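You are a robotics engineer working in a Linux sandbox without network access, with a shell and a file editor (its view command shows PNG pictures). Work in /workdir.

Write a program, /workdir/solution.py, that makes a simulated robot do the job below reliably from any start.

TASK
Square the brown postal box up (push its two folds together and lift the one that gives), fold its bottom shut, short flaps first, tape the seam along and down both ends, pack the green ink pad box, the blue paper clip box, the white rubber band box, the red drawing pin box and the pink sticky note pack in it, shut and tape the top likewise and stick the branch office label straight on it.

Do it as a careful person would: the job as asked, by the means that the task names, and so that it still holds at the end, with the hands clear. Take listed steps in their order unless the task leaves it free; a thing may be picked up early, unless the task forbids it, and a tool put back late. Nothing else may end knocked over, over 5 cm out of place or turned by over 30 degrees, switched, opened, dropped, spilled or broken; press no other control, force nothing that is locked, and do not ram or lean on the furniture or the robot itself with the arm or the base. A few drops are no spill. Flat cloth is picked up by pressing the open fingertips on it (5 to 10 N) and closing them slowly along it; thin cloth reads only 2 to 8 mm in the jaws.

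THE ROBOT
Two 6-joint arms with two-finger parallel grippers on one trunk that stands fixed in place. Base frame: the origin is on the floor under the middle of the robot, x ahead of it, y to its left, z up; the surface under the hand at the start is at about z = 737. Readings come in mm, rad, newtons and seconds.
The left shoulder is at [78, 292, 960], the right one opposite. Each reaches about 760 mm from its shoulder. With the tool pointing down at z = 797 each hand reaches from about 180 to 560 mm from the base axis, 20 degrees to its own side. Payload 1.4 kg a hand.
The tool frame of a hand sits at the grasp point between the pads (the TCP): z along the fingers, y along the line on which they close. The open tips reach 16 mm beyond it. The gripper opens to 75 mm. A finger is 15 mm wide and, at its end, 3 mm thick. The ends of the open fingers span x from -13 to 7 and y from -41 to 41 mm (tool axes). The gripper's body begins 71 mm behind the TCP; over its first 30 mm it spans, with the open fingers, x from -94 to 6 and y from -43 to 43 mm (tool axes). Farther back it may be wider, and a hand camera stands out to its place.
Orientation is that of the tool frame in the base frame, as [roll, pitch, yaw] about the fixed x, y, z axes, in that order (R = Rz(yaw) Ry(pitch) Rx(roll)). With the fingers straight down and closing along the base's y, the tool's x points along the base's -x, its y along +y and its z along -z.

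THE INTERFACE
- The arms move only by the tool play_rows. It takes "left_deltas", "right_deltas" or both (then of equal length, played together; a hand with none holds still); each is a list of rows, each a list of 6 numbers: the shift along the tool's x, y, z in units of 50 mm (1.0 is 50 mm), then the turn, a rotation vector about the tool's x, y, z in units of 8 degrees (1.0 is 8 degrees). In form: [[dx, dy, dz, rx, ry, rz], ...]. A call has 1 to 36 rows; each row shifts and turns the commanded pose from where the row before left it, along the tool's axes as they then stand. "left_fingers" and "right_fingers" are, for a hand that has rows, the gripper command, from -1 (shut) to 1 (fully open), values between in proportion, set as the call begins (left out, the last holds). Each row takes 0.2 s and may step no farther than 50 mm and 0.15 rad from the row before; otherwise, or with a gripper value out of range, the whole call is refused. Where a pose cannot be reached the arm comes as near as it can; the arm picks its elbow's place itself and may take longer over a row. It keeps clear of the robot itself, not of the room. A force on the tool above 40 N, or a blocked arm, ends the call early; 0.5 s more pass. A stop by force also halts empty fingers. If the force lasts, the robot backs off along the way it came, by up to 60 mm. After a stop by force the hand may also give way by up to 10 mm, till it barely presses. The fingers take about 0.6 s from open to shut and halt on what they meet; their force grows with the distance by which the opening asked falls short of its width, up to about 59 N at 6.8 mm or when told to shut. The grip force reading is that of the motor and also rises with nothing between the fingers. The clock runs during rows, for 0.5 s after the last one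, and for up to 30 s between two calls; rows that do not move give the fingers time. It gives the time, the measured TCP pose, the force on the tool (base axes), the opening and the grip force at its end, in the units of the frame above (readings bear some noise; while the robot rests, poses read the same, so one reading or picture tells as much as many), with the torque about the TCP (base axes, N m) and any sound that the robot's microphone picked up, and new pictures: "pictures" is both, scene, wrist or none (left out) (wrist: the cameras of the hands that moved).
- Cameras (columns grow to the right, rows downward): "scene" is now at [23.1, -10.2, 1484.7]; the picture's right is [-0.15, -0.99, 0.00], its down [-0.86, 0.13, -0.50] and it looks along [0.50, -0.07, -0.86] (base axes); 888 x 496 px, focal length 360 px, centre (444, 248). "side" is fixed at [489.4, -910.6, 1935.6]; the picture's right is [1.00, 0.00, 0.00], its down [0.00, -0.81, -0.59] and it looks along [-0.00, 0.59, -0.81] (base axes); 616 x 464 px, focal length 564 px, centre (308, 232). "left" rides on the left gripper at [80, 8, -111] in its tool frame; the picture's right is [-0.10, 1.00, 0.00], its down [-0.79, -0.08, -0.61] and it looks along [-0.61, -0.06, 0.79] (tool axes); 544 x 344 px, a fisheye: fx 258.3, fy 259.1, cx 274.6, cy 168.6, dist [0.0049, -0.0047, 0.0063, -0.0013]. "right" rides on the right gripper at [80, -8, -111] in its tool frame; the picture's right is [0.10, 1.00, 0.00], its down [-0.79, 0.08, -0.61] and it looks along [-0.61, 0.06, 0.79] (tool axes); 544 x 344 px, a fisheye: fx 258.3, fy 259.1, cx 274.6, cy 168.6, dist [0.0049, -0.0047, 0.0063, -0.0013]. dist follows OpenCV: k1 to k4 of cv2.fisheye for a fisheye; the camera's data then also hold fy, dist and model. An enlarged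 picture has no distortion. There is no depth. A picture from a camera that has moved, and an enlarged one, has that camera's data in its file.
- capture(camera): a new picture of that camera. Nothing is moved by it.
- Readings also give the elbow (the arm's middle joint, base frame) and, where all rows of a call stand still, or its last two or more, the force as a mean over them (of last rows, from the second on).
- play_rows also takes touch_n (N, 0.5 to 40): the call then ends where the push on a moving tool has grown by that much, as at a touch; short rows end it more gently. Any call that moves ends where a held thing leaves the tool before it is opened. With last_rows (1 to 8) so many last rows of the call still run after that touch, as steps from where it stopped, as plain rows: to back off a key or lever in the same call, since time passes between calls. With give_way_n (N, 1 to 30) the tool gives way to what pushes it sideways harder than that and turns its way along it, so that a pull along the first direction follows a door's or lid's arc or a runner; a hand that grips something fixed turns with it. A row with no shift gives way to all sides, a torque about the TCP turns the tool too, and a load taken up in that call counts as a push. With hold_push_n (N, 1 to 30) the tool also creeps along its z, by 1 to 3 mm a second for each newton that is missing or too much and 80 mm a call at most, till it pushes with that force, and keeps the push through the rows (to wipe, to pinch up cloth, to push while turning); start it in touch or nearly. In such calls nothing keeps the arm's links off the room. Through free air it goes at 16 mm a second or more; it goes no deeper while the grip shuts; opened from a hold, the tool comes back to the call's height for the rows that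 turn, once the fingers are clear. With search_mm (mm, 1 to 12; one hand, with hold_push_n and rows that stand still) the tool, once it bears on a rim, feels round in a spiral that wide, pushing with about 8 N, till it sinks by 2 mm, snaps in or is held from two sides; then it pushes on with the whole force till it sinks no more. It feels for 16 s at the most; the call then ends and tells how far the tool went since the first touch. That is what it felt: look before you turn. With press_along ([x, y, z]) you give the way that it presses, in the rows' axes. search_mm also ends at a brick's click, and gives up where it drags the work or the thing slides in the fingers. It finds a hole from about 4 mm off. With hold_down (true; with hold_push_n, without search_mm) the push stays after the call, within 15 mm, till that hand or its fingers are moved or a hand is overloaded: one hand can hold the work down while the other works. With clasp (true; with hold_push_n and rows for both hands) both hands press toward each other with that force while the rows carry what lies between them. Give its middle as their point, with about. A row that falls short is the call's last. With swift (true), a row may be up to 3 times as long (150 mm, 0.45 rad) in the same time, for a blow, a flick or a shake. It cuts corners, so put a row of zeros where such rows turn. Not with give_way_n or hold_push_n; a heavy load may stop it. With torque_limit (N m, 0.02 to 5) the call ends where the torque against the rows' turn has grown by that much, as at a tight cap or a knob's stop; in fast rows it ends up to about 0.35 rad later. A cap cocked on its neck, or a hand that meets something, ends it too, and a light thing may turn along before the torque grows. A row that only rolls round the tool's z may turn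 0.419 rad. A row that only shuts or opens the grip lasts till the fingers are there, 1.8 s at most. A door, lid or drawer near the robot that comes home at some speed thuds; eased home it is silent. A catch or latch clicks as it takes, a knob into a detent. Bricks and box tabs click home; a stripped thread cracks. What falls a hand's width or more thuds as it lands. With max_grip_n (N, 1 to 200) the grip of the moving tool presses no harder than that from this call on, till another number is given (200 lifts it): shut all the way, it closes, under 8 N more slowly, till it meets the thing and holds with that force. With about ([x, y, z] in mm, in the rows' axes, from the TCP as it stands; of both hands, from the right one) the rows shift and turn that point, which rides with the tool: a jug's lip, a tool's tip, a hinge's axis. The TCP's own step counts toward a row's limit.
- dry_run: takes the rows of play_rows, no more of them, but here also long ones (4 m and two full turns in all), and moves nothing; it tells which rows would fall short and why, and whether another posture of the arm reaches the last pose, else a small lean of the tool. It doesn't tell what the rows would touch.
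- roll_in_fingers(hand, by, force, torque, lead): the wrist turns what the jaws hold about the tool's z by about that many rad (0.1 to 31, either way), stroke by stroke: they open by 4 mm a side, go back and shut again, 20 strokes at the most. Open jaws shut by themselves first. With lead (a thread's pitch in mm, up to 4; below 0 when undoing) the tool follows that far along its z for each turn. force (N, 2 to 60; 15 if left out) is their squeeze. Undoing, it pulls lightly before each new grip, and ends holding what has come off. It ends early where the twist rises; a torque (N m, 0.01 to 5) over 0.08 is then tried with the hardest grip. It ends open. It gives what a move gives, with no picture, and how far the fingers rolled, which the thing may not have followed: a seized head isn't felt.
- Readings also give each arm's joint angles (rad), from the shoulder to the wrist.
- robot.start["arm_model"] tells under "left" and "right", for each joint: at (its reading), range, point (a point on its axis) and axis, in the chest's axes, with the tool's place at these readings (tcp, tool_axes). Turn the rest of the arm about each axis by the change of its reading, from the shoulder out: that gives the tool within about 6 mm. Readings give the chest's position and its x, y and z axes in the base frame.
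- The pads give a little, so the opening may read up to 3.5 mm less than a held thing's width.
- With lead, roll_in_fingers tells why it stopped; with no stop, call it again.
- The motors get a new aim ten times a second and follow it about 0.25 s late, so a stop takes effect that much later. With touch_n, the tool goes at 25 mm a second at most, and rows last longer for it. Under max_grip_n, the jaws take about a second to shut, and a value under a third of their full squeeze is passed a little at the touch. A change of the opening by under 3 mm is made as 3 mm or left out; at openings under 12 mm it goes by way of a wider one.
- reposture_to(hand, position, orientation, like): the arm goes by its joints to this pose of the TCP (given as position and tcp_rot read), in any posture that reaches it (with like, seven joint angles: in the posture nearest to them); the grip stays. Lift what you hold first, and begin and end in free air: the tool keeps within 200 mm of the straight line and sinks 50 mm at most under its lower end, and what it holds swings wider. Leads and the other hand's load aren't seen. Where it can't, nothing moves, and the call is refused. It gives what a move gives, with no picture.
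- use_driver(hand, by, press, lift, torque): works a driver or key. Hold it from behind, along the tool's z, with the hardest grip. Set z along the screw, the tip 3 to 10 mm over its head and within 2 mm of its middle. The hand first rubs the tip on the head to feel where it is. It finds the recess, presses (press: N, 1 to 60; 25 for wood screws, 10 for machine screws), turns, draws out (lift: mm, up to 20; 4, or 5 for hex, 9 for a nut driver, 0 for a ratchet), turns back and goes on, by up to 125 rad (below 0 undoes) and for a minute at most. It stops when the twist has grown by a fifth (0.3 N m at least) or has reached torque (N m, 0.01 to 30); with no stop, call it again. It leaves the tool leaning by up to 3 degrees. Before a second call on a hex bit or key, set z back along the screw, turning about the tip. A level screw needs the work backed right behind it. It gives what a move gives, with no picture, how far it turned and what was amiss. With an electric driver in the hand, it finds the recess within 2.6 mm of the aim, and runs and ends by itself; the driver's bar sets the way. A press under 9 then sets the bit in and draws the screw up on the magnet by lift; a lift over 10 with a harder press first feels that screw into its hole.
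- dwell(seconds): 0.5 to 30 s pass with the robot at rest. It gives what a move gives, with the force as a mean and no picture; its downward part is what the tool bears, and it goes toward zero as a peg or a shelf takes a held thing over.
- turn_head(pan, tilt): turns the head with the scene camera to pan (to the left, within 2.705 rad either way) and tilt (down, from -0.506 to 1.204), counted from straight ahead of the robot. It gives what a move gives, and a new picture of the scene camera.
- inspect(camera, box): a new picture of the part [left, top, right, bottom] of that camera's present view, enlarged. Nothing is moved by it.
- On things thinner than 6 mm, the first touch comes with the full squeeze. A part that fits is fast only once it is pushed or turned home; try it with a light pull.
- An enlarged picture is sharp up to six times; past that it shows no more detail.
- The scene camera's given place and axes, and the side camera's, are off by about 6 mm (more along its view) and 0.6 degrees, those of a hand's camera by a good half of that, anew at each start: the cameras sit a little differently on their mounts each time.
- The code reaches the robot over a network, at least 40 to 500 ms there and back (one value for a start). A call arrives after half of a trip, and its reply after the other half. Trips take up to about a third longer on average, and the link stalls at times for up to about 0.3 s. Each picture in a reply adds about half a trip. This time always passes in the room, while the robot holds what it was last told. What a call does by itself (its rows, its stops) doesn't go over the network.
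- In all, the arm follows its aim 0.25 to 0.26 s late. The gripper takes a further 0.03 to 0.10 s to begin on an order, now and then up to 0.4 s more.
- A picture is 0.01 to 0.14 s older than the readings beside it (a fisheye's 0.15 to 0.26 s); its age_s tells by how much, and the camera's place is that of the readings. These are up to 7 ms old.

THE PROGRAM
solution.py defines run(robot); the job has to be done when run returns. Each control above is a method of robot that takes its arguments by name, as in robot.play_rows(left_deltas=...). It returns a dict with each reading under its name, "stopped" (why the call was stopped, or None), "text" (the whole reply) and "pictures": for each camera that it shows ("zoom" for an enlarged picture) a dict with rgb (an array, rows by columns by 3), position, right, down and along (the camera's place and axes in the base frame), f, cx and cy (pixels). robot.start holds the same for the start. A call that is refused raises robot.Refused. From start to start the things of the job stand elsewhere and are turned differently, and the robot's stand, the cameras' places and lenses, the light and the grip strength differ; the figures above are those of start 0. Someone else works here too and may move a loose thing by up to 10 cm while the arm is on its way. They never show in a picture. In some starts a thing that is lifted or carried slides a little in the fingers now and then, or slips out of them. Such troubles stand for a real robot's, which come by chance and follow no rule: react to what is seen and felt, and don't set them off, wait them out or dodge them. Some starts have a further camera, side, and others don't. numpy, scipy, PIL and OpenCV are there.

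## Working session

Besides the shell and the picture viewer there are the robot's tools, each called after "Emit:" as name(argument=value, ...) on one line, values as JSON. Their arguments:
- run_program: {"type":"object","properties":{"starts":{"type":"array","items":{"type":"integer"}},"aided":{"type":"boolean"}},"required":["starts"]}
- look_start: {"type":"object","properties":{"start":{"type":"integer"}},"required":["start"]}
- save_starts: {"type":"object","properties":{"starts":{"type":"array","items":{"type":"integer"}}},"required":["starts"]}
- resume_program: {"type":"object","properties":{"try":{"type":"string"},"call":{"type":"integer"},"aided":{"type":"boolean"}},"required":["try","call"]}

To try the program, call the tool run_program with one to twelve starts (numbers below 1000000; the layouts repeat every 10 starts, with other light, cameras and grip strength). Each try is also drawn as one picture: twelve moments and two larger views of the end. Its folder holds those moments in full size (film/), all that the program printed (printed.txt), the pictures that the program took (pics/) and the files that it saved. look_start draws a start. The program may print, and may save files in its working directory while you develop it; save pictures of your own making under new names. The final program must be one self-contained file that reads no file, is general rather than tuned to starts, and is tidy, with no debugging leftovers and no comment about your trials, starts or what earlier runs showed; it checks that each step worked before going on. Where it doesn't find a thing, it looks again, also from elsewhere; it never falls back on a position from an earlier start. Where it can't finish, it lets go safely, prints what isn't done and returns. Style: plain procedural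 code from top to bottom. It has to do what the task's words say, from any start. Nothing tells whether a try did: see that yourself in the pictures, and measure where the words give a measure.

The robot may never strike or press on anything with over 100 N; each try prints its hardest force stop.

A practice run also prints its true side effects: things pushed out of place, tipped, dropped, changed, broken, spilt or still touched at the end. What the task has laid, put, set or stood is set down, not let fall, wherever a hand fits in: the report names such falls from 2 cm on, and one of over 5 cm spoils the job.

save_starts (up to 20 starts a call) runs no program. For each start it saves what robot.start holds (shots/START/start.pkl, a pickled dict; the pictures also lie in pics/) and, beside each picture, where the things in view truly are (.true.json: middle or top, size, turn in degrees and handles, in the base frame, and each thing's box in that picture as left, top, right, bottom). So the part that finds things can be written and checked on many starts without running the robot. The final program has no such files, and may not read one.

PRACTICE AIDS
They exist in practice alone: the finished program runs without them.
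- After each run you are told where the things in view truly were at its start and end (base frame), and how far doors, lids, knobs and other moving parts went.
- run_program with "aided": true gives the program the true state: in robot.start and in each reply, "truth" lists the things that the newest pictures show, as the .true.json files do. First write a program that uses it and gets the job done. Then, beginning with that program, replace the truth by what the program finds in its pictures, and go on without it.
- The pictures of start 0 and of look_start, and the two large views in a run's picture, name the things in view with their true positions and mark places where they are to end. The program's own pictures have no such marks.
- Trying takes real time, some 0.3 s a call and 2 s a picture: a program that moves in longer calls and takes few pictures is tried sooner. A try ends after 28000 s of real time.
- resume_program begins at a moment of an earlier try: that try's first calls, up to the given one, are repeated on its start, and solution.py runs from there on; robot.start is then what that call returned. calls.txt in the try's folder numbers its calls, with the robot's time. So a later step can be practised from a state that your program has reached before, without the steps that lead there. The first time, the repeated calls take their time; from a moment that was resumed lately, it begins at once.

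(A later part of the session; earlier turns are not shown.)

View /workdir/v/scenes.png

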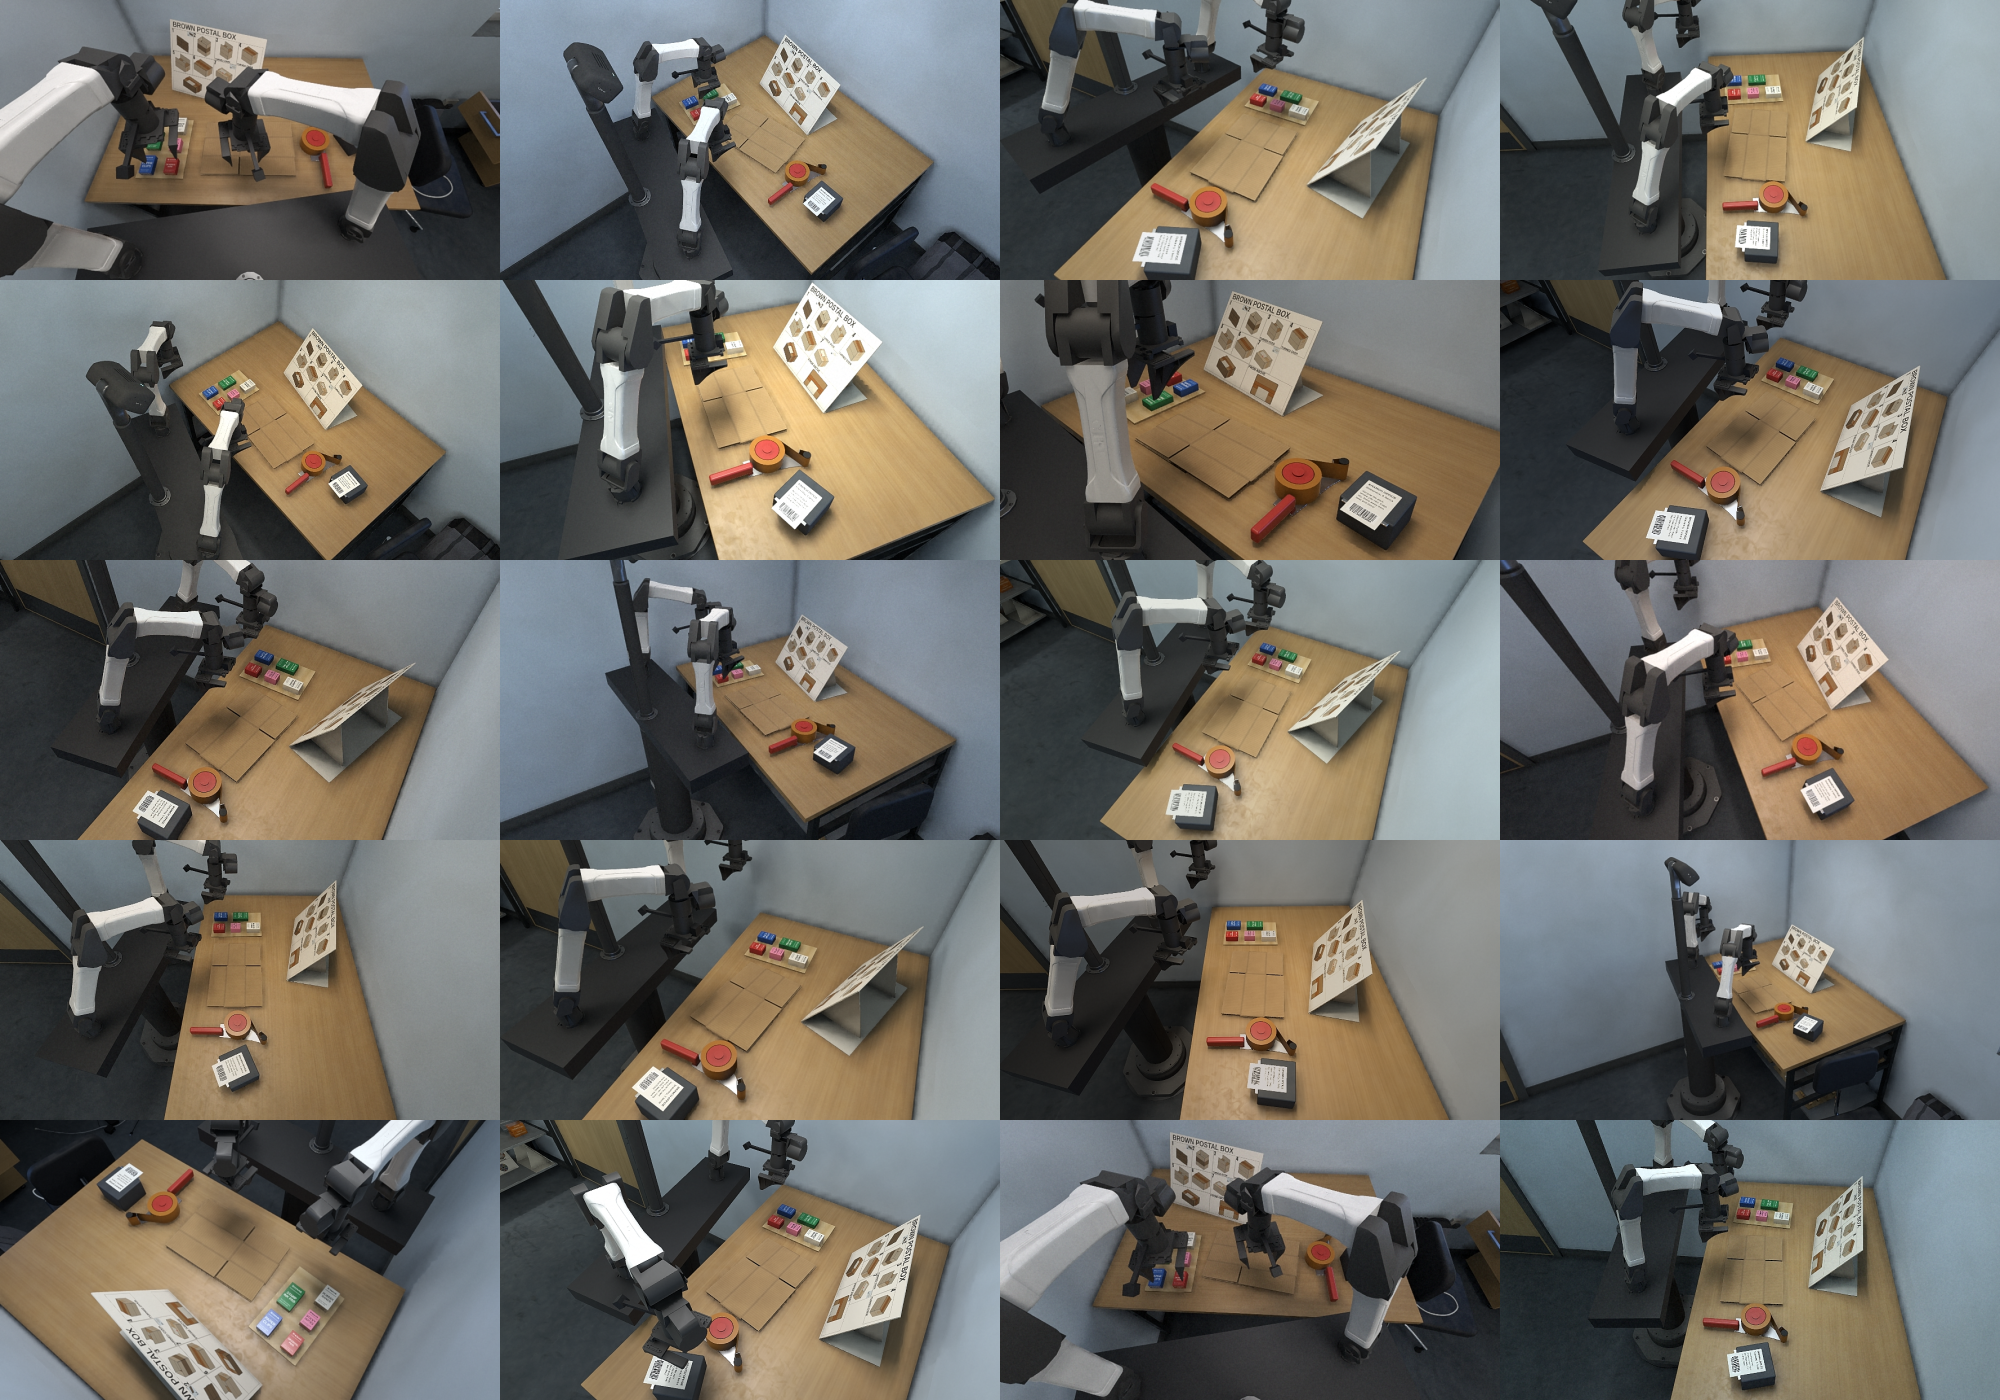

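```bash
cd /workdir; cat > solution.py <<'E'
import numpy as np, json
from PIL import Image
def run(robot):
    print([a for a in dir(robot) if not a.startswith('_')])
    for t in robot.start.get('truth',[]): print(t)
    for n,cam,b in [('card','scene',[355,15,585,245]),('card1','scene',[380,30,500,130]),('card2','scene',[470,45,590,165]),('card3','scene',[360,110,540,240]),('gun','scene',[430,300,640,470]),('lab','scene',[590,320,760,480]),('box','scene',[220,230,530,400]),('guns','side',[190,270,400,400]),('labs','side',[250,350,400,464])]:
        r=robot.inspect(camera=cam,box=b)
        Image.fromarray(r['pictures']['zoom']['rgb']).save(n+'.png')
        print(n,{k:(v.shape if k=='rgb' else v) for k,v in r['pictures']['zoom'].items()})
        for t in r.get('truth',[]):
            if 'postal' not in t['name']: print('   ',t)
    print(r['text'])
E
```

```text
(no output)
```

Emit:
run_program(starts=[6], aided=true)

```text
start 6: the program ran to its end; ended at 3 s after 9 calls; force stops 0; side effects: none; picture: runs/002_start6/film.png
truly, at the start (base frame, mm): brown postal box middle [453.0, 29.0, 744.0], turned -87.0 degrees; green ink pad box middle [482.0, 236.0, 761.0], turned 87.0 degrees; brown postal box inside top [413.0, 27.0, 820.0], turned -87.0 degrees; blue paper clip box middle [592.0, 231.0, 763.0], turned 87.0 degrees; white rubber band box middle [418.0, 329.0, 765.0], turned 87.0 degrees; red drawing pin box middle [600.0, 320.0, 764.0], turned 87.0 degrees; pink sticky note pack middle [512.0, 324.0, 766.0], turned 87.0 degrees; branch office label middle [492.0, -503.0, 817.0], turned -90.0 degrees; brown postal box back bottom flap middle [377.0, -125.0, 753.0], turned to 0.0 degrees (shut 90.0, open 0.0);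 brown postal box right bottom flap middle [383.0, -160.0, 746.0], turned to -0.0 degrees (shut 90.0, open 0.0); goods board middle [506.0, 280.0, 746.0], turned 87.0 degrees; brown postal box front bottom flap middle [369.0, 25.0, 744.0], turned to 0.0 degrees (shut 90.0, open 0.0); brown postal box left bottom flap middle [371.0, 60.0, 750.0], turned to 0.0 degrees (shut 90.0, open 0.0); brown postal box back wall middle [461.0, -120.0, 753.0], turned to 178.0 degrees (shut 90.0, open 0.0); brown postal box right wall middle [463.0, -156.0, 746.0], turned to 2.0 degrees (shut 90.0, open 0.0); brown postal box left wall middle [451.0, 64.0, 750.0], turned to 2.0 degrees (shut 90.0, open 0.0)
truly, at the end (base frame, mm): brown postal box middle [453.0, 29.0, 744.0], turned -87.0 degrees; green ink pad box middle [482.0, 236.0, 761.0], turned 87.0 degrees; brown postal box inside top [413.0, 27.0, 820.0], turned -87.0 degrees; blue paper clip box middle [592.0, 231.0, 763.0], turned 87.0 degrees; white rubber band box middle [418.0, 329.0, 765.0], turned 87.0 degrees; red drawing pin box middle [600.0, 320.0, 764.0], turned 87.0 degrees; pink sticky note pack middle [512.0, 324.0, 766.0], turned 87.0 degrees; branch office label middle [492.0, -503.0, 817.0], turned -90.0 degrees; brown postal box back bottom flap middle [377.0, -125.0, 753.0], turned to 0.0 degrees (shut 90.0, open 0.0); brown postal box right bottom flap middle [383.0, -160.0, 746.0], turned to -0.0 degrees (shut 90.0, open 0.0); goods board middle [506.0, 280.0, 746.0], turned 87.0 degrees; brown postal box front bottom flap middle [369.0, 25.0, 744.0], turned to 0.0 degrees (shut 90.0, open 0.0); brown postal box left bottom flap middle [371.0, 60.0, 750.0], turned to 0.0 degrees (shut 90.0, open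 0.0); brown postal box back wall middle [461.0, -120.0, 753.0], turned to 178.0 degrees (shut 90.0, open 0.0); brown postal box right wall middle [463.0, -156.0, 746.0], turned to 2.0 degrees (shut 90.0, open 0.0); brown postal box left wall middle [451.0, 64.0, 750.0], turned to 2.0 degrees (shut 90.0, open 0.0)
truly, parts that move: brown postal box back bottom flap turns from 90 (shut) to 0 (open) degrees: 0 at the start, 0 to 0 on the way, 0 at the end; brown postal box right bottom flap turns from 90 (shut) to 0 (open) degrees: -0 at the start, -0 to -0 on the way, -0 at the end; brown postal box front bottom flap turns from 90 (shut) to 0 (open) degrees: 0 at the start, 0 to 0 on the way, 0 at the end; brown postal box left bottom flap turns from 90 (shut) to 0 (open) degrees: 0 at the start, 0 to 0 on the way, 0 at the end; brown postal box back wall turns from 90 (shut) to 0 (open) degrees: 178 at the start, 178 to 178 on the way, 178 at the end; brown postal box right wall turns from 90 (shut) to 0 (open) degrees: 2 at the start, 2 to 2 on the way, 2 at the end; brown postal box left wall turns from 90 (shut) to 0 (open) degrees: 2 at the start, 2 to 2 on the way, 2 at the end
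-0.5915]), 'f': 1377.5, 'cx': 346.1, 'cy': -70.1, 'age_s': 0.02, 'rgb': (464, 616, 3)}
    {'name': 'green ink pad box', 'centre': [482.0, 236.0, 761.0], 'size': [52.0, 84.0, 22.0], 'yaw': 87.0, 'tilt': 0, 'foot_top_z': [750.0, 772.0]}
    {'name': 'blue paper clip box', 'centre': [592.0, 231.0, 763.0], 'size': [46.0, 72.0, 26.0], 'yaw': 87.0, 'tilt': 0, 'foot_top_z': [750.0, 776.0]}
    {'name': 'white rubber band box', 'centre': [418.0, 329.0, 765.0], 'size': [48.0, 70.0, 30.0], 'yaw': 87.0, 'tilt': 0, 'foot_top_z': [750.0, 780.0]}
    {'name': 'red drawing pin box', 'centre': [600.0, 320.0, 764.0], 'size': [44.0, 60.0, 28.0], 'yaw': 87.0, 'tilt': 0, 'foot_top_z': [750.0, 778.0]}
    {'name': 'pink sticky note pack', 'centre': [512.0, 324.0, 766.0], 'size': [40.0, 52.0, 32.0], 'yaw': 87.0, 'tilt': 0, 'foot_top_z': [750.0, 782.0]}
    {'name': 'branch office label', 'centre': [492.0, -503.0, 817.0], 'size': [76.0, 114.0, 0.0], 'yaw': -90.0, 'tilt': 0, 'foot_top_z': [816.0, 818.0]}
    {'name': 'goods board', 'centre': [506.0, 280.0, 746.0], 'size': [180.0, 270.0, 8.0], 'yaw': 87.0, 'tilt': 0, 'foot_top_z': [742.0, 750.0]}
labs {'position': array([ 514.9, -899. , 1389.7]), 'right': array([0.9968, 0.0794, 0.    ]), 'down': array([ 0.047 , -0.5896, -0.8063]), 'along': array([-0.064 ,  0.8038, -0.5915]), 'f': 1911.3, 'cx': 238.8, 'cy': -480.3, 'age_s': 0.05, 'rgb': (464, 616, 3)}
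    {'name': 'green ink pad box', 'centre': [482.0, 236.0, 761.0], 'size': [52.0, 84.0, 22.0], 'yaw': 87.0, 'tilt': 0, 'foot_top_z': [750.0, 772.0]}
    {'name': 'blue paper clip box', 'centre': [592.0, 231.0, 763.0], 'size': [46.0, 72.0, 26.0], 'yaw': 87.0, 'tilt': 0, 'foot_top_z': [750.0, 776.0]}
    {'name': 'white rubber band box', 'centre': [418.0, 329.0, 765.0], 'size': [48.0, 70.0, 30.0], 'yaw': 87.0, 'tilt': 0, 'foot_top_z': [750.0, 780.0]}
    {'name': 'red drawing pin box', 'centre': [600.0, 320.0, 764.0], 'size': [44.0, 60.0, 28.0], 'yaw': 87.0, 'tilt': 0, 'foot_top_z': [750.0, 778.0]}
    {'name': 'pink sticky note pack', 'centre': [512.0, 324.0, 766.0], 'size': [40.0, 52.0, 32.0], 'yaw': 87.0, 'tilt': 0, 'foot_top_z': [750.0, 782.0]}
    {'name': 'branch office label', 'centre': [492.0, -503.0, 817.0], 'size': [76.0, 114.0, 0.0], 'yaw': -90.0, 'tilt': 0, 'foot_top_z': [816.0, 818.0]}
    {'name': 'goods board', 'centre': [506.0, 280.0, 746.0], 'size': [180.0, 270.0, 8.0], 'yaw': 87.0, 'tilt': 0, 'foot_top_z': [742.0, 750.0]}
4.07 times; it has an f, cx and cy of its own
```

```bash
cd /workdir; ls -R runs/002_start6 | head -50; head -c 600 runs/002_start6/printed.txt; cat > mont.py <<'E'
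import sys,numpy as np
from PIL import Image
def mont(files,out,cols=2,w=None):
    ims=[Image.open(f).convert('RGB') for f in files]
    if w: ims=[i.resize((w,int(i.height*w/i.width)),Image.LANCZOS) for i in ims]
    W=max(i.width for i in ims);H=max(i.height for i in ims)
    rows=(len(ims)+cols-1)//cols
    M=Image.new('RGB',(W*cols,H*rows))
    from PIL import ImageDraw
    d=ImageDraw.Draw(M)
    for k,i in enumerate(ims):
        M.paste(i,((k%cols)*W,(k//cols)*H)); d.text(((k%cols)*W+3,(k//cols)*H+3),files[k].split('/')[-1][:-4],fill=(255,255,0))
    M.save(out)
if __name__=='__main__':
    mont(sys.argv[4:],sys.argv[1],int(sys.argv[2]),int(sys.argv[3]))
E
cd runs/002_start6; python3 ../../mont.py ../../v/a.png 2 0 card.png card1.png card2.png card3.png;  python3 ../../mont.py ../../v/b.png 2 0 gun.png lab.png guns.png box.png
```

```text
runs/002_start6:
box.png
calls.txt
card.png
card1.png
card2.png
card3.png
film
film.png
gun.png
guns.png
lab.png
labs.png
pics
printed.txt
solution.py

runs/002_start6/film:
00_0s.png
01_0s.png
02_0s.png
03_0s.png
04_0s.png
05_0s.png
06_3s.png
07_3s.png
08_3s.png
09_3s.png
10_3s.png
11_3s.png

runs/002_start6/pics:
000_left.json
000_left.png
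000_right.json
000_right.png
000_scene.json
000_scene.png
000_side.json
000_side.png
001_zoom.json
001_zoom.png
002_zoom.json
002_zoom.png
003_zoom.json
003_zoom.png
004_zoom.json
004_zoom.png
005_zoom.json
005_zoom.png
['Refused', 'start']
{'name': 'brown postal box', 'centre': [453.0, 29.0, 744.0], 'size': [220.0, 91.0, 4.0], 'yaw': -87.0, 'tilt': 0, 'foot_top_z': [742.0, 745.0]}
{'name': 'green ink pad box', 'centre': [482.0, 236.0, 761.0], 'size': [52.0, 84.0, 22.0], 'yaw': 87.0, 'tilt': 0, 'foot_top_z': [750.0, 772.0]}
{'name': 'brown postal box inside', 'top': [413.0, 27.0, 820.0], 'size': [208.0, 138.0], 'yaw': -87.0}
{'name': 'blue paper clip box', 'centre': [592.0, 231.0, 763.0], 'size': [46.0, 72.0, 26.0], 'yaw': 87.0, 'tilt': 0, 'foot_top_z': [750.0, 776.0]}
{'name': 'white rubber band box', 'centr
```

View /workdir/v/a.png

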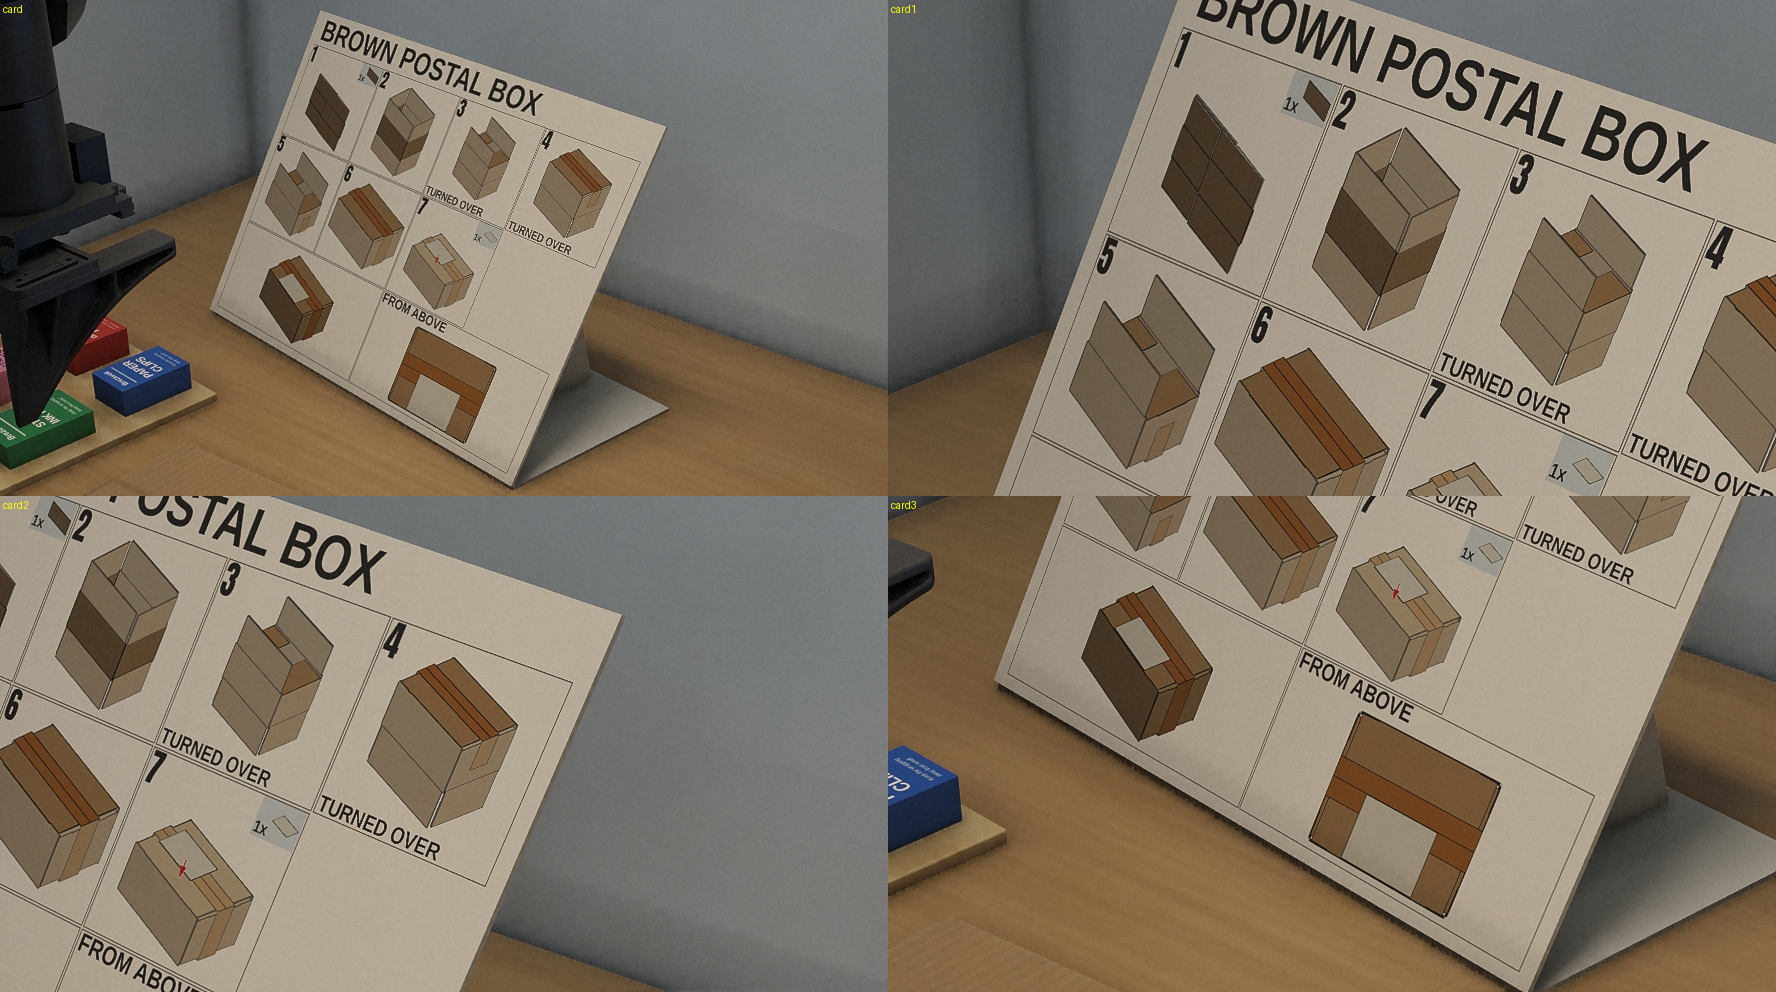

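View /workdir/v/b.png

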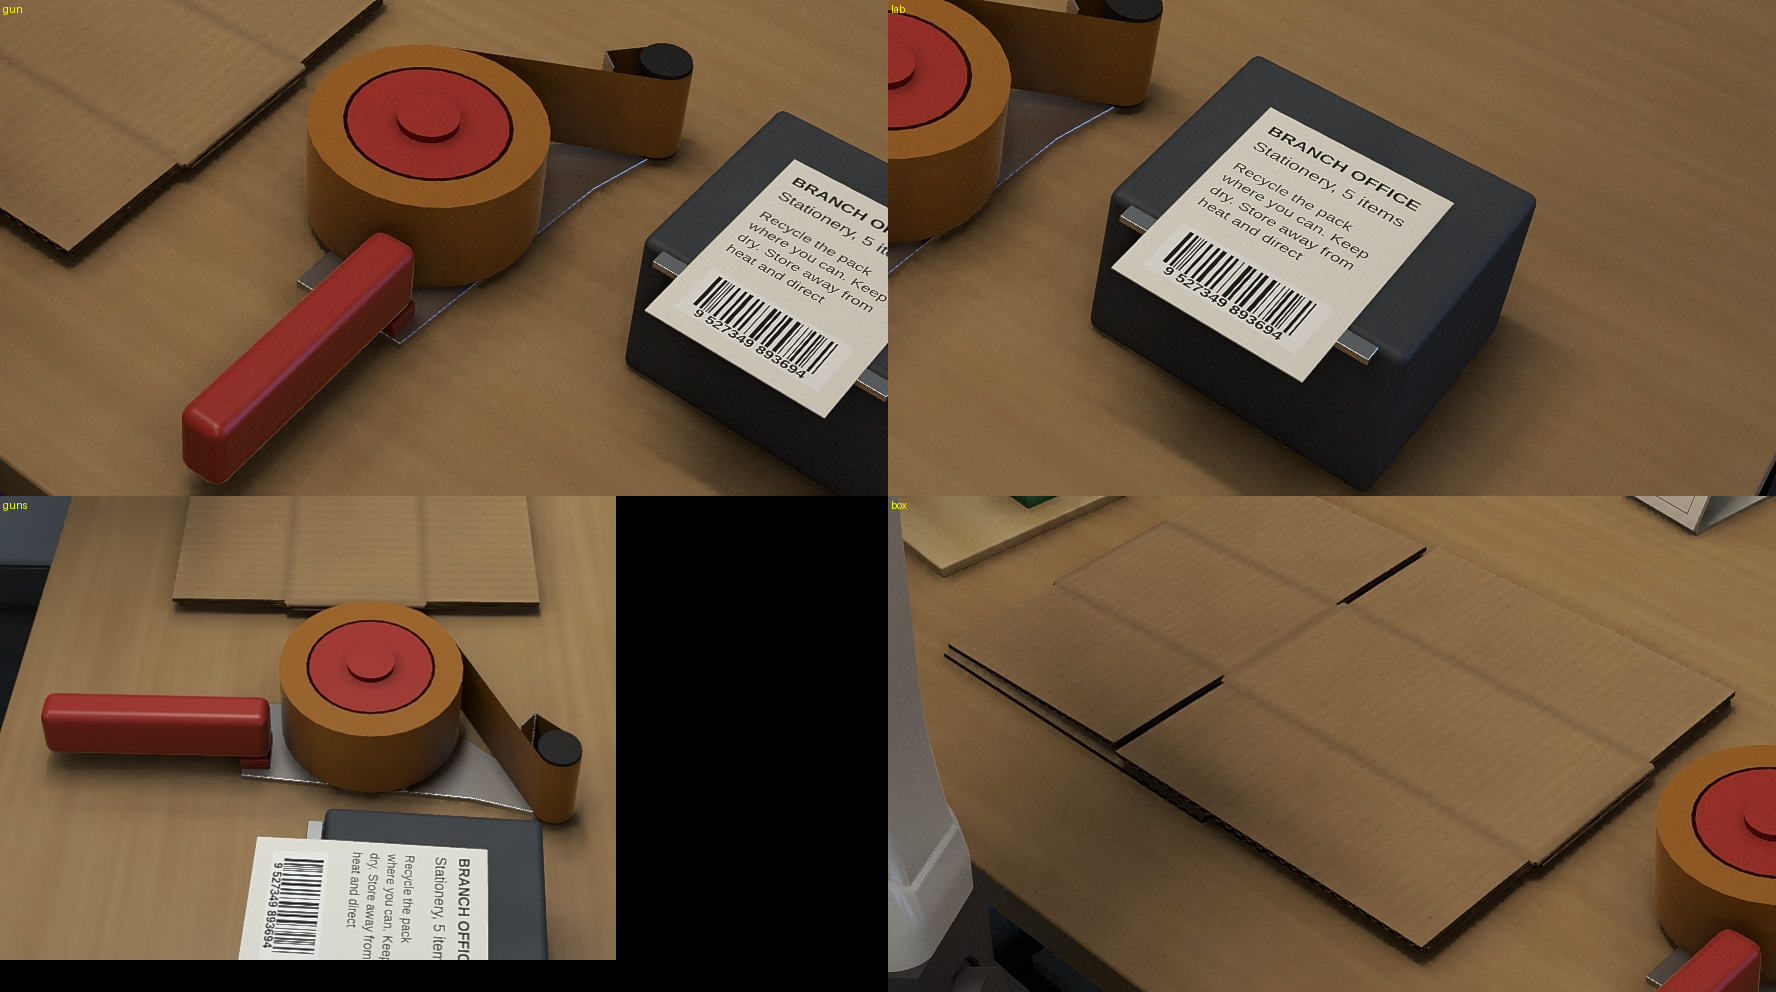

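```bash
cd /workdir; python3 -c "
import pickle,numpy as np
np.set_printoptions(precision=2,suppress=True)
for i in [0,1,5]:
  s=pickle.load(open(f'shots/{i}/start.pkl','rb'))
  for h in ['left','right']:
    m=s['arm_model'][h];P=np.array(m['point']);A=np.array(m['axis']);q=m['at'];T=np.array(m['tool_axes']);t=np.array(m['tcp'])
    u=P[3]-P[1];f=P[4]-P[3]
    el=lambda v:np.degrees(np.arctan2(v[2],np.hypot(v[0],v[1])))
    w5=P[5]+A[5]*((P[4]-P[5])@A[5])
    print(h,np.degrees(q),np.linalg.norm(u),np.linalg.norm(f),el(u),el(f),np.linalg.norm(w5-P[4]),T@(t-w5),T.T@(t-w5),np.linalg.norm((P[1]-P[0])[:2]))
"
python3 - <<'E'
import json,glob
T={}
for i in (6,16):
  for f in glob.glob(f'/workdir/shots/{i}/pics/*.true.json'):
    for t in json.load(open(f))['things']: T.setdefault(t['name'],t)
for n,t in sorted(T.items()):
    if 'postal' in n: t.pop('box',0);print(t)
E
cat runs/002_start6/calls.txt
```

```text
left [23.7   3.12  0.   94.34 82.28 89.77 23.51] 263.98685573338685 252.27780322493692 86.8977696126902 6.303763090315374 73.9825506978409 [ 43.95  -0.02 166.31] [ 43.09  -0.02 166.54] 20.012496096189505
right [46.06 20.36  0.   86.88 72.57 90.36 45.2 ] 264.0007196959887 252.16585811723206 69.63544439660036 -3.4785208071808342 74.03076917499855 [ 44.03   0.02 166.28] [ 41.77  -0.   166.86] 20.01424492705132
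left [-7.21 16.12  0.   90.68 72.91 90.65 -8.08] 264.0027272586403 252.24616944564292 73.8622301156288 -3.0451404439552814 73.99814985661294 [ 44.07   0.01 166.27] [ 42.92   0.03 166.57] 19.957204213015405
right [50.55 28.79  0.   72.9  78.08 89.33 49.46] 264.00418557288066 252.23582219819613 61.223149645234145 2.0675285547509756 74.05458926768273 [ 43.93  -0.   166.23] [ 46.06   0.02 165.66] 20.0384630149121
left [-20.27   3.81   0.    98.07  77.88  90.44 -19.95] 263.98054852583357 252.23487070585622 86.19941408757902 1.885706095411807 73.97091957240774 [ 43.99   0.01 166.38] [ 43.54   0.01 166.5 ] 20.026232796010326
right [49.95 27.62  0.   77.36 74.85 89.43 49.02] 263.97460105093444 252.22684234632916 62.383496642420035 -1.2040351450672442 74.01890747754915 [ 44.04   0.03 166.32] [ 45.88   0.05 165.82] 20.012496096189512
{'name': 'brown postal box', 'centre': [453.0, 29.0, 744.0], 'size': [220.0, 91.0, 4.0], 'yaw': -87.0, 'tilt': 0, 'foot_top_z': [742.0, 745.0]}
{'name': 'brown postal box back bottom flap', 'centre': [377.0, -125.0, 753.0], 'handles': [[349.0, -162.0, 753.0]], 'moves': 'turns', 'axis': [0.05, -1.0, 0.0], 'pivot': [415.0, -123.0, 753.0], 'now': 0.0, 'shut_open': [90.0, 0.0]}
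{'name': 'brown postal box back wall', 'centre': [461.0, -120.0, 753.0], 'moves': 'turns', 'axis': [-1.0, -0.05, 0.0], 'pivot': [467.0, -230.0, 751.0], 'now': 178.0, 'shut_open': [90.0, 0.0]}
{'name': 'brown postal box front bottom flap', 'centre': [369.0, 25.0, 744.0], 'handles': [[338.0, 59.0, 744.0]], 'moves': 'turns', 'axis': [-0.05, 1.0, 0.0], 'pivot': [407.0, 27.0, 744.0], 'now': 0.0, 'shut_open': [90.0, 0.0]}
{'name': 'brown postal box inside', 'top': [413.0, 27.0, 820.0], 'size': [208.0, 138.0], 'yaw': -87.0}
{'name': 'brown postal box left bottom flap', 'centre': [371.0, 60.0, 750.0], 'handles': [[343.0, 34.0, 751.0]], 'moves': 'turns', 'axis': [0.05, -1.0, 0.03], 'pivot': [409.0, 62.0, 750.0], 'now': 0.0, 'shut_open': [90.0, 0.0]}
{'name': 'brown postal box left wall', 'centre': [451.0, 64.0, 750.0], 'moves': 'turns', 'axis': [-1.0, -0.05, 0.0], 'pivot': [455.0, -11.0, 751.0], 'now': 2.0, 'shut_open': [90.0, 0.0]}
{'name': 'brown postal box right bottom flap', 'centre': [383.0, -160.0, 746.0], 'handles': [[352.0, -137.0, 745.0]], 'moves': 'turns', 'axis': [-0.05, 1.0, -0.03], 'pivot': [421.0, -158.0, 746.0], 'now': -0.0, 'shut_open': [90.0, 0.0]}
{'name': 'brown postal box right wall', 'centre': [463.0, -156.0, 746.0], 'moves': 'turns', 'axis': [-1.0, -0.05, 0.0], 'pivot': [459.0, -81.0, 745.0], 'now': 2.0, 'shut_open': [90.0, 0.0]}
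1 0.1 s inspect
2 0.4 s inspect
3 0.7 s inspect
4 1.1 s inspect
5 1.4 s inspect
6 1.7 s inspect
7 2.1 s inspect
8 2.4 s inspect
9 2.7 s inspect
```

```bash
cd /workdir
cat > lib.py <<'E'
import numpy as np, json, pickle
from scipy.spatial.transform import Rotation as Rot
from PIL import Image
np.set_printoptions(precision=1,suppress=True,linewidth=200)
A=lambda *a: np.array(a,float)
def unit(v): v=np.asarray(v,float); return v/np.linalg.norm(v)
def rot(axis,deg): return Rot.from_rotvec(unit(axis)*np.radians(deg)).as_matrix()
def rv(R): return Rot.from_matrix(R).as_rotvec()
X,Y,Z=np.eye(3)
def frame(z,x=None,y=None):
    z=unit(z)
    if x is not None:
        x=unit(x-z*np.dot(x,z)); y=np.cross(z,x)
    else:
        y=unit(y-z*np.dot(y,z)); x=np.cross(y,z)
    return np.c_[x,y,z]
DOWN=frame(-Z,x=-X)
BASE={'left':A(60,300,960),'right':A(60,-300,960)}
SG={'left':-1,'right':1}
LO=A(-148,-88,2,-88,2,-118);HI=A(173,118,175,88,178,118)
def ik(h,p,R):
    """joint angles (deg), margin (deg; <0 unreachable), points"""
    w5=p-R@A(44,0,166.3); d=w5-BASE[h]
    az=np.arctan2(d[1],d[0]); r=A(np.cos(az),np.sin(az),0); n=np.cross(Z,r)
    z=R[:,2]; d4=z-n*(z@n); d4/=np.linalg.norm(d4)+1e-12
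    w4=w5-74*d4; s=BASE[h]+20*r; e=w4-s; a,b=e@r,e[2]; L=np.hypot(a,b)
    c=(L*L-264**2-252.2**2)/(2*264*252.2); bend=np.arccos(np.clip(c,-1,1))
    up=np.arctan2(b,a)+np.arctan2(252.2*np.sin(bend),264+252.2*np.cos(bend))
    q2=90-np.degrees(up); q3=np.degrees(bend)+13.76
    el=np.degrees(np.arctan2(d4[2],d4@r)); q4=(90-q2-q3-el+180)%360-180
    a5=np.cross(n,d4)
    t5=np.degrees(np.arctan2(np.cross(d4,z)@a5,d4@z))
    q6=np.degrees(np.arctan2(np.cross(a5,R[:,0])@z,a5@R[:,0]))
    q=A(SG[h]*np.degrees(az),q2,q3,q4,90+SG[h]*t5,SG[h]*q6)
    m=min((q-LO).min(),(HI-q).min(),(512-L)/2)
    return q,m,(s,s+264*(np.cos(up)*r+np.sin(up)*Z),w4,w5)
def fk(h,q):
    az=np.radians(SG[h]*q[0]); r=A(np.cos(az),np.sin(az),0); n=np.cross(Z,r)
    dr=lambda e: np.cos(np.radians(e))*r+np.sin(np.radians(e))*Z
    d4=dr(90-q[1]-q[2]-q[3])
    w5=BASE[h]+20*r+264*dr(90-q[1])+252.2*dr(90-q[1]-q[2]+13.76)+74*d4
    a5=np.cross(n,d4); z=rot(a5,SG[h]*(q[4]-90))@d4; x=rot(z,SG[h]*q[5])@a5
    R=np.c_[x,np.cross(z,x),z]
    return w5+R@A(44,0,166.3),R
class S: pass
def pose(h,r=None):
    r=r or S.last
    return np.array(r[h+'_position'],float),Rot.from_euler('xyz',r[h+'_tcp_rot']).as_matrix()
def joints(h,r=None): return np.degrees(np.delete((r or S.last)[h+'_joint angles'],2))
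def init(robot,cmd=None):
    S.robot=robot;S.last=robot.start;S.n=0;S.T={}
    S.cmd=cmd or {h:pose(h) for h in BASE}
    note(robot.start)
def note(r):
    for t in r.get('truth',[]) or []: S.T[t['name'].replace('brown postal box ','')]=t
def steps(a,b,mm,deg):
    return int(np.ceil(max(np.linalg.norm(b[0]-a[0])/mm,np.degrees(np.linalg.norm(rv(a[1].T@b[1])))/deg,1e-6)))
def interp(a,b,n):
    w=rv(a[1].T@b[1])
    return [(a[0]+(b[0]-a[0])*k/n,a[1]@Rot.from_rotvec(w*k/n).as_matrix()) for k in range(1,n+1)]
def play(paths,**kw):
    n=len(next(iter(paths.values())))
    for i in range(0,n,36):
        a=dict(kw)
        for h,P in paths.items():
            c=S.cmd[h];rows=[]
            for p,R in P[i:i+36]:
                rows.append([float(v) for v in np.r_[c[1].T@(p-c[0])/50,np.degrees(rv(c[1].T@R))/8]]);c=(p,R)
            a[h+'_deltas']=rows;S.cmd[h]=c
        S.last=S.robot.play_rows(**a);S.n+=1;note(S.last)
        if S.last['stopped']:
            print('STOPPED',S.last['stopped']);break
    return S.last
def go(mm=30,deg=7,hold=0,left=None,right=None,**kw):
    T={h:t for h,t in (('left',left),('right',right)) if t is not None}
    n=max(steps(S.cmd[h],t,mm,deg) for h,t in T.items())
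    return play({h:interp(S.cmd[h],t,n)+[t]*hold for h,t in T.items()},**kw)
def show(tag,hs=('left','right')):
    for h in hs:
        p,R=pose(h);c=S.cmd[h]
        print(tag,h[0],'t',S.last['time_s'],'p',p,'dp',p-c[0],'dr',np.degrees(rv(R@c[1].T)),'F',S.last[h+'_force'],'gap',S.last[h+'_finger_gap'])
def project(c,P):
    d=np.atleast_2d(P)-c['position'];x,y,z=d@c['right'],d@c['down'],d@c['along']
    if c.get('model')=='fisheye':
        r=np.hypot(x,y)+1e-9;t=np.arctan2(r,z);k=c['dist'];t=t*(1+k[0]*t**2+k[1]*t**4+k[2]*t**6+k[3]*t**8)
        return np.c_[c['cx']+c['f']*t*x/r,c['cy']+c['fy']*t*y/r]
    return np.c_[c['cx']+c['f']*x/z,c['cy']+c.get('fy',c['f'])*y/z]
def zoom(cam,P,half,name=None):
    c=S.cams[cam];u,v=project(c,P)[0];s=c['f']*half/((P-c['position'])@c['along']);H,W=c['rgb'].shape[:2]
    sx=min(s*W/H,W/2);s=min(s,H/2);u=np.clip(u,sx,W-sx);v=np.clip(v,s,H-s)
    r=S.robot.inspect(camera=cam,box=[int(u-sx),int(v-s),int(u+sx),int(v+s)]);S.n+=1;note(r)
    z=r['pictures']['zoom']
    if name: Image.fromarray(z['rgb']).save(name+'.png');pickle.dump(z,open(name+'.pkl','wb'))
    return z
E
python3 -c "
from lib import *
for i in [0,1,5]:
  s=pickle.load(open(f'shots/{i}/start.pkl','rb'))
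  for h in BASE:
    print(ik(h,*pose(h,s))[:2],joints(h,s),fk(h,joints(h,s))[0]-pose(h,s)[0])
"
cat > solution.py <<'E'
import sys,os,time; sys.path.insert(0,'/workdir')
print(os.getcwd())
from lib import *
def run(robot):
    init(robot);S.cams=robot.start['pictures']
    show('start')
    for i in range(3):
        t=time.time();go(right=S.cmd['right'],hold=2);show('zero',['right']);print(time.time()-t)
    print(S.last['text'])
    for p in [A(400,-200,900),A(400,-200,900),A(400,-200,850),A(400,-200,900),A(400,-100,900),A(400,-200,900),A(500,-200,900),A(400,-200,900),A(300,-200,900),A(400,-200,900),A(400,-200,900)]:
        t=time.time();go(right=(p,DOWN));show('mv',['right']);print(joints('right')-ik('right',p,DOWN)[0],time.time()-t)
    for k,R in enumerate([DOWN,rot(Z,90)@DOWN,frame(A(1,0,0),x=Z*-1),frame(A(1,1,-1),x=Z*-1)]):
        p=A(480,-300,900)+(k==2)*A(120,0,0)
        go(right=(p,R));show('o',['right']);print(joints('right'),ik('right',*pose('right'))[0])
        t=time.time()
        for cam in ('scene','side'): zoom(cam,p-R[:,2]*90,150,f'g{k}{cam}')
        print(time.time()-t)
    r=robot.dry_run(right_deltas=[[0,0,20,0,0,0]]);print(r['text'])
    r=robot.capture(camera='right');print(r['text'],list(r))
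E
```

```text
(array([23.7,  3.1, 94.3, 82.2, 89.8, 23.5]), np.float64(5.779229935529145)) [23.7  3.1 94.3 82.3 89.8 23.5] [-0.2 -0.1  0.2]
(array([46.1, 20.4, 86.9, 72.5, 90.3, 45.2]), np.float64(15.453393711703)) [46.1 20.4 86.9 72.6 90.4 45.2] [-0.5 -0.2 -0.4]
(array([-7.2, 16.1, 90.7, 72.9, 90.7, -8.1]), np.float64(15.079592822619816)) [-7.2 16.1 90.7 72.9 90.6 -8.1] [ 0.1 -0.   0. ]
(array([50.5, 28.9, 72.7, 78.2, 89.3, 49.4]), np.float64(9.815102714760314)) [50.6 28.8 72.9 78.1 89.3 49.5] [-0.4 -0.  -0.2]
(array([-20.3,   3.8,  98.1,  77.9,  90.4, -20. ]), np.float64(10.135326830038991)) [-20.3   3.8  98.1  77.9  90.4 -20. ] [-0.4 -0.2  0. ]
(array([50. , 27.6, 77.4, 74.8, 89.5, 49.1]), np.float64(13.16566263926407)) [49.9 27.6 77.4 74.9 89.4 49. ] [-0.1 -0.4 -0.1]
```

Emit:
run_program(starts=[6], aided=true)

```text
start 6: the program ran to its end; ended at 31 s after 28 calls; force stops 0; side effects: none; picture: runs/003_start6/film.png
truly, at the start (base frame, mm): brown postal box middle [453.0, 29.0, 744.0], turned -87.0 degrees; green ink pad box middle [482.0, 236.0, 761.0], turned 87.0 degrees; brown postal box inside top [413.0, 27.0, 820.0], turned -87.0 degrees; blue paper clip box middle [592.0, 231.0, 763.0], turned 87.0 degrees; white rubber band box middle [418.0, 329.0, 765.0], turned 87.0 degrees; red drawing pin box middle [600.0, 320.0, 764.0], turned 87.0 degrees; pink sticky note pack middle [512.0, 324.0, 766.0], turned 87.0 degrees; branch office label middle [492.0, -503.0, 817.0], turned -90.0 degrees; brown postal box back bottom flap middle [377.0, -125.0, 753.0], turned to 0.0 degrees (shut 90.0, open 0.0); brown postal box right bottom flap middle [383.0, -160.0, 746.0], turned to -0.0 degrees (shut 90.0, open 0.0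); goods board middle [506.0, 280.0, 746.0], turned 87.0 degrees; brown postal box front bottom flap middle [369.0, 25.0, 744.0], turned to 0.0 degrees (shut 90.0, open 0.0); brown postal box left bottom flap middle [371.0, 60.0, 750.0], turned to 0.0 degrees (shut 90.0, open 0.0); brown postal box back wall middle [461.0, -120.0, 753.0], turned to 178.0 degrees (shut 90.0, open 0.0); brown postal box right wall middle [463.0, -156.0, 746.0], turned to 2.0 degrees (shut 90.0, open 0.0); brown postal box left wall middle [451.0, 64.0, 750.0], turned to 2.0 degrees (shut 90.0, open 0.0)
truly, at the end (base frame, mm): brown postal box middle [453.0, 29.0, 744.0], turned -87.0 degrees; green ink pad box middle [482.0, 236.0, 761.0], turned 87.0 degrees; brown postal box inside top [413.0, 27.0, 820.0], turned -87.0 degrees; blue paper clip box middle [592.0, 231.0, 763.0], turned 87.0 degrees; white rubber band box middle [418.0, 329.0, 765.0], turned 87.0 degrees; red drawing pin box middle [600.0, 320.0, 764.0], turned 87.0 degrees; pink sticky note pack middle [512.0, 324.0, 766.0], turned 87.0 degrees; branch office label middle [492.0, -503.0, 817.0], turned -90.0 degrees; red tape gun middle [453.0, -332.0, 771.0], turned 1.0 degrees; brown postal box right wall middle [463.0, -156.0, 746.0], turned to 2.0 degrees (shut 90.0, open 0.0); brown postal box right top flap middle [543.0, -151.0, 746.0], turned to -0.0 degrees (shut 90.0, open 0.0); brown postal box right bottom flap middle [383.0, -160.0, 746.0], turned to -0.0 degrees (shut 90.0, open 0.0); brown postal box back wall middle [461.0, -120.0, 753.0], turned to 178.0 degrees (shut 90.0, open 0.0); brown postal box back top flap middle [545.0, -116.0, 753.0], turned to 0.0 degrees (shut 90.0, open 0.0); brown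 postal box back bottom flap middle [377.0, -125.0, 753.0], turned to 0.0 degrees (shut 90.0, open 0.0); label feeder middle [518.0, -503.0, 779.0], turned -90.0 degrees
truly, parts that move: brown postal box back bottom flap turns from 90 (shut) to 0 (open) degrees: 0 at the start, 0 to 0 on the way, 0 at the end; brown postal box right bottom flap turns from 90 (shut) to 0 (open) degrees: -0 at the start, -0 to -0 on the way, -0 at the end; brown postal box front bottom flap turns from 90 (shut) to 0 (open) degrees: 0 at the start, 0 to 0 on the way, 0 at the end; brown postal box left bottom flap turns from 90 (shut) to 0 (open) degrees: 0 at the start, 0 to 0 on the way, 0 at the end; brown postal box back wall turns from 90 (shut) to 0 (open) degrees: 178 at the start, 178 to 178 on the way, 178 at the end; brown postal box right wall turns from 90 (shut) to 0 (open) degrees: 2 at the start, 2 to 2 on the way, 2 at the end; brown postal box left wall turns from 90 (shut) to 0 (open) degrees: 2 at the start, 2 to 2 on the way, 2 at the end; brown postal box right top flap turns from 90 (shut) to 0 (open) degrees: -0 at the start, -0 to -0 on the way, -0 at the end
-0.2  3.3] dr [-0.8  0.3 -0.5] F [-3.8, 0.2, -0.5] gap 75.0
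[ 0.5 -1.3  1.2  0.5  0.7  1. ] 0.7185423374176025
mv r t 7.4 p [ 395.6 -199.9  857. ] dp [-4.4  0.1  7. ] dr [-0.8  0.3 -0.3] F [0.4, 1.1, 0.3] gap 75.0
[ 0.5 -0.9 -0.1  1.5  0.7  0.8] 0.6684715747833252
mv r t 8.4 p [ 404.4 -198.6  884.8] dp [  4.4   1.4 -15.2] dr [-0.7 -0.1 -0.3] F [0.8, 0.6, -1.2] gap 75.0
[ 0.3  1.8  0.7 -2.5  0.7  0.6] 0.6420614719390869
mv r t 9.7 p [ 402.2 -103.9  903.1] dp [ 2.2 -3.9  3.1] dr [ 0.1 -1.5  1.1] F [-3.4, -1.2, -1.3] gap 75.0
[-0.3 -1.4  1.4 -1.4  0.5 -1.4] 0.9511709213256836
mv r t 11.1 p [ 398.7 -197.1  895.1] dp [-1.3  2.9 -4.9] dr [-1.   1.2 -1.4] F [3.2, -0.3, 1.1] gap 75.0
[ 0.6  1.4 -0.8  0.9  0.6  1.9] 0.9544055461883545
mv r t 12.4 p [ 508.6 -196.8  900.2] dp [8.6 3.2 0.2] dr [ 0.  -3.2 -0.6] F [-3.8, -0.2, -0.9] gap 75.0
[ 0.3 -2.2  3.6 -4.6  0.7  0.8] 1.0899875164031982
mv r t 13.8 p [ 398.5 -204.1  893.2] dp [-1.5 -4.1 -6.8] dr [-1.2  2.2  0.4] F [2.1, 0.8, 0.6] gap 75.0
[-0.2  2.1 -1.2  1.5  0.6 -0.6] 0.9693896770477295
mv r t 15.2 p [ 301.  -201.7  900.1] dp [ 1.  -1.7  0.1] dr [-1.   1.2  0.6] F [1.0, 0.0, 1.1] gap 75.0
[ 0.   1.4 -1.6  1.5  0.6 -0.6] 0.9494481086730957
mv r t 16.5 p [ 402.8 -198.8  900.4] dp [2.8 1.2 0.4] dr [-0.1 -2.  -0.7] F [-1.8, -0.8, -1.1] gap 75.0
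[ 0.3 -1.2  1.3 -2.1  0.6  0.9] 0.9126765727996826
mv r t 17.3 p [ 399.2 -200.1  901.2] dp [-0.8 -0.1  1.2] dr [-0.4 -0.9 -0.4] F [-2.7, -0.1, -1.4] gap 75.0
[ 0.3 -1.   1.1 -0.9  0.6  0.6] 0.6524872779846191
o r t 18.9 p [ 485.6 -300.8  901.9] dp [ 5.6 -0.8  1.9] dr [-0.7 -2.2 -1.2] F [-4.4, 0.0, -0.5] gap 75.0
[ 0.1 45.5 58.6 73.8 90.7  1.3] [ 0.1 45.5 58.6 73.8 90.8  1.2]
1.8269803524017334
o r t 22.6 p [ 476.7 -304.7  893.6] dp [-3.3 -4.7 -6.4] dr [-0.9  1.4 -2.9] F [3.3, -0.4, -0.5] gap 75.0
[  5.6  36.7  75.8  68.9  90.6 -81.4] [  5.6  36.7  75.9  68.9  90.7 -81.5]
1.845090389251709
o r t 27.4 p [ 597.2 -300.9  898.6] dp [-2.8 -0.9 -1.4] dr [-1.9  2.   1.8] F [-1.4, -0.4, 2.9] gap 75.0
[ -0.7  36.6 128.5 -73.1  87.5  -1.9] [ -0.7  36.6 128.4 -73.   87.6  -2. ]
1.797206163406372
o r t 30.4 p [ 480.7 -297.9  890.1] dp [ 0.7  2.1 -9.9] dr [-0.2  0.6 -1.4] F [0.0, 0.3, -1.8] gap 75.0
[-12.1  15.4 120.2   6.5  47.8 -40.5] [-12.2  15.5 120.1   6.6  47.7 -40.6]
1.647857666015625
right hand would fall short: row 1 (row 1: the arm is stretched; short by 615.0 mm and 0.0 rad; no clear posture reaches the last pose from here)
taken ['stopped', 'text', 'taken', 'truth', 'pictures']
```

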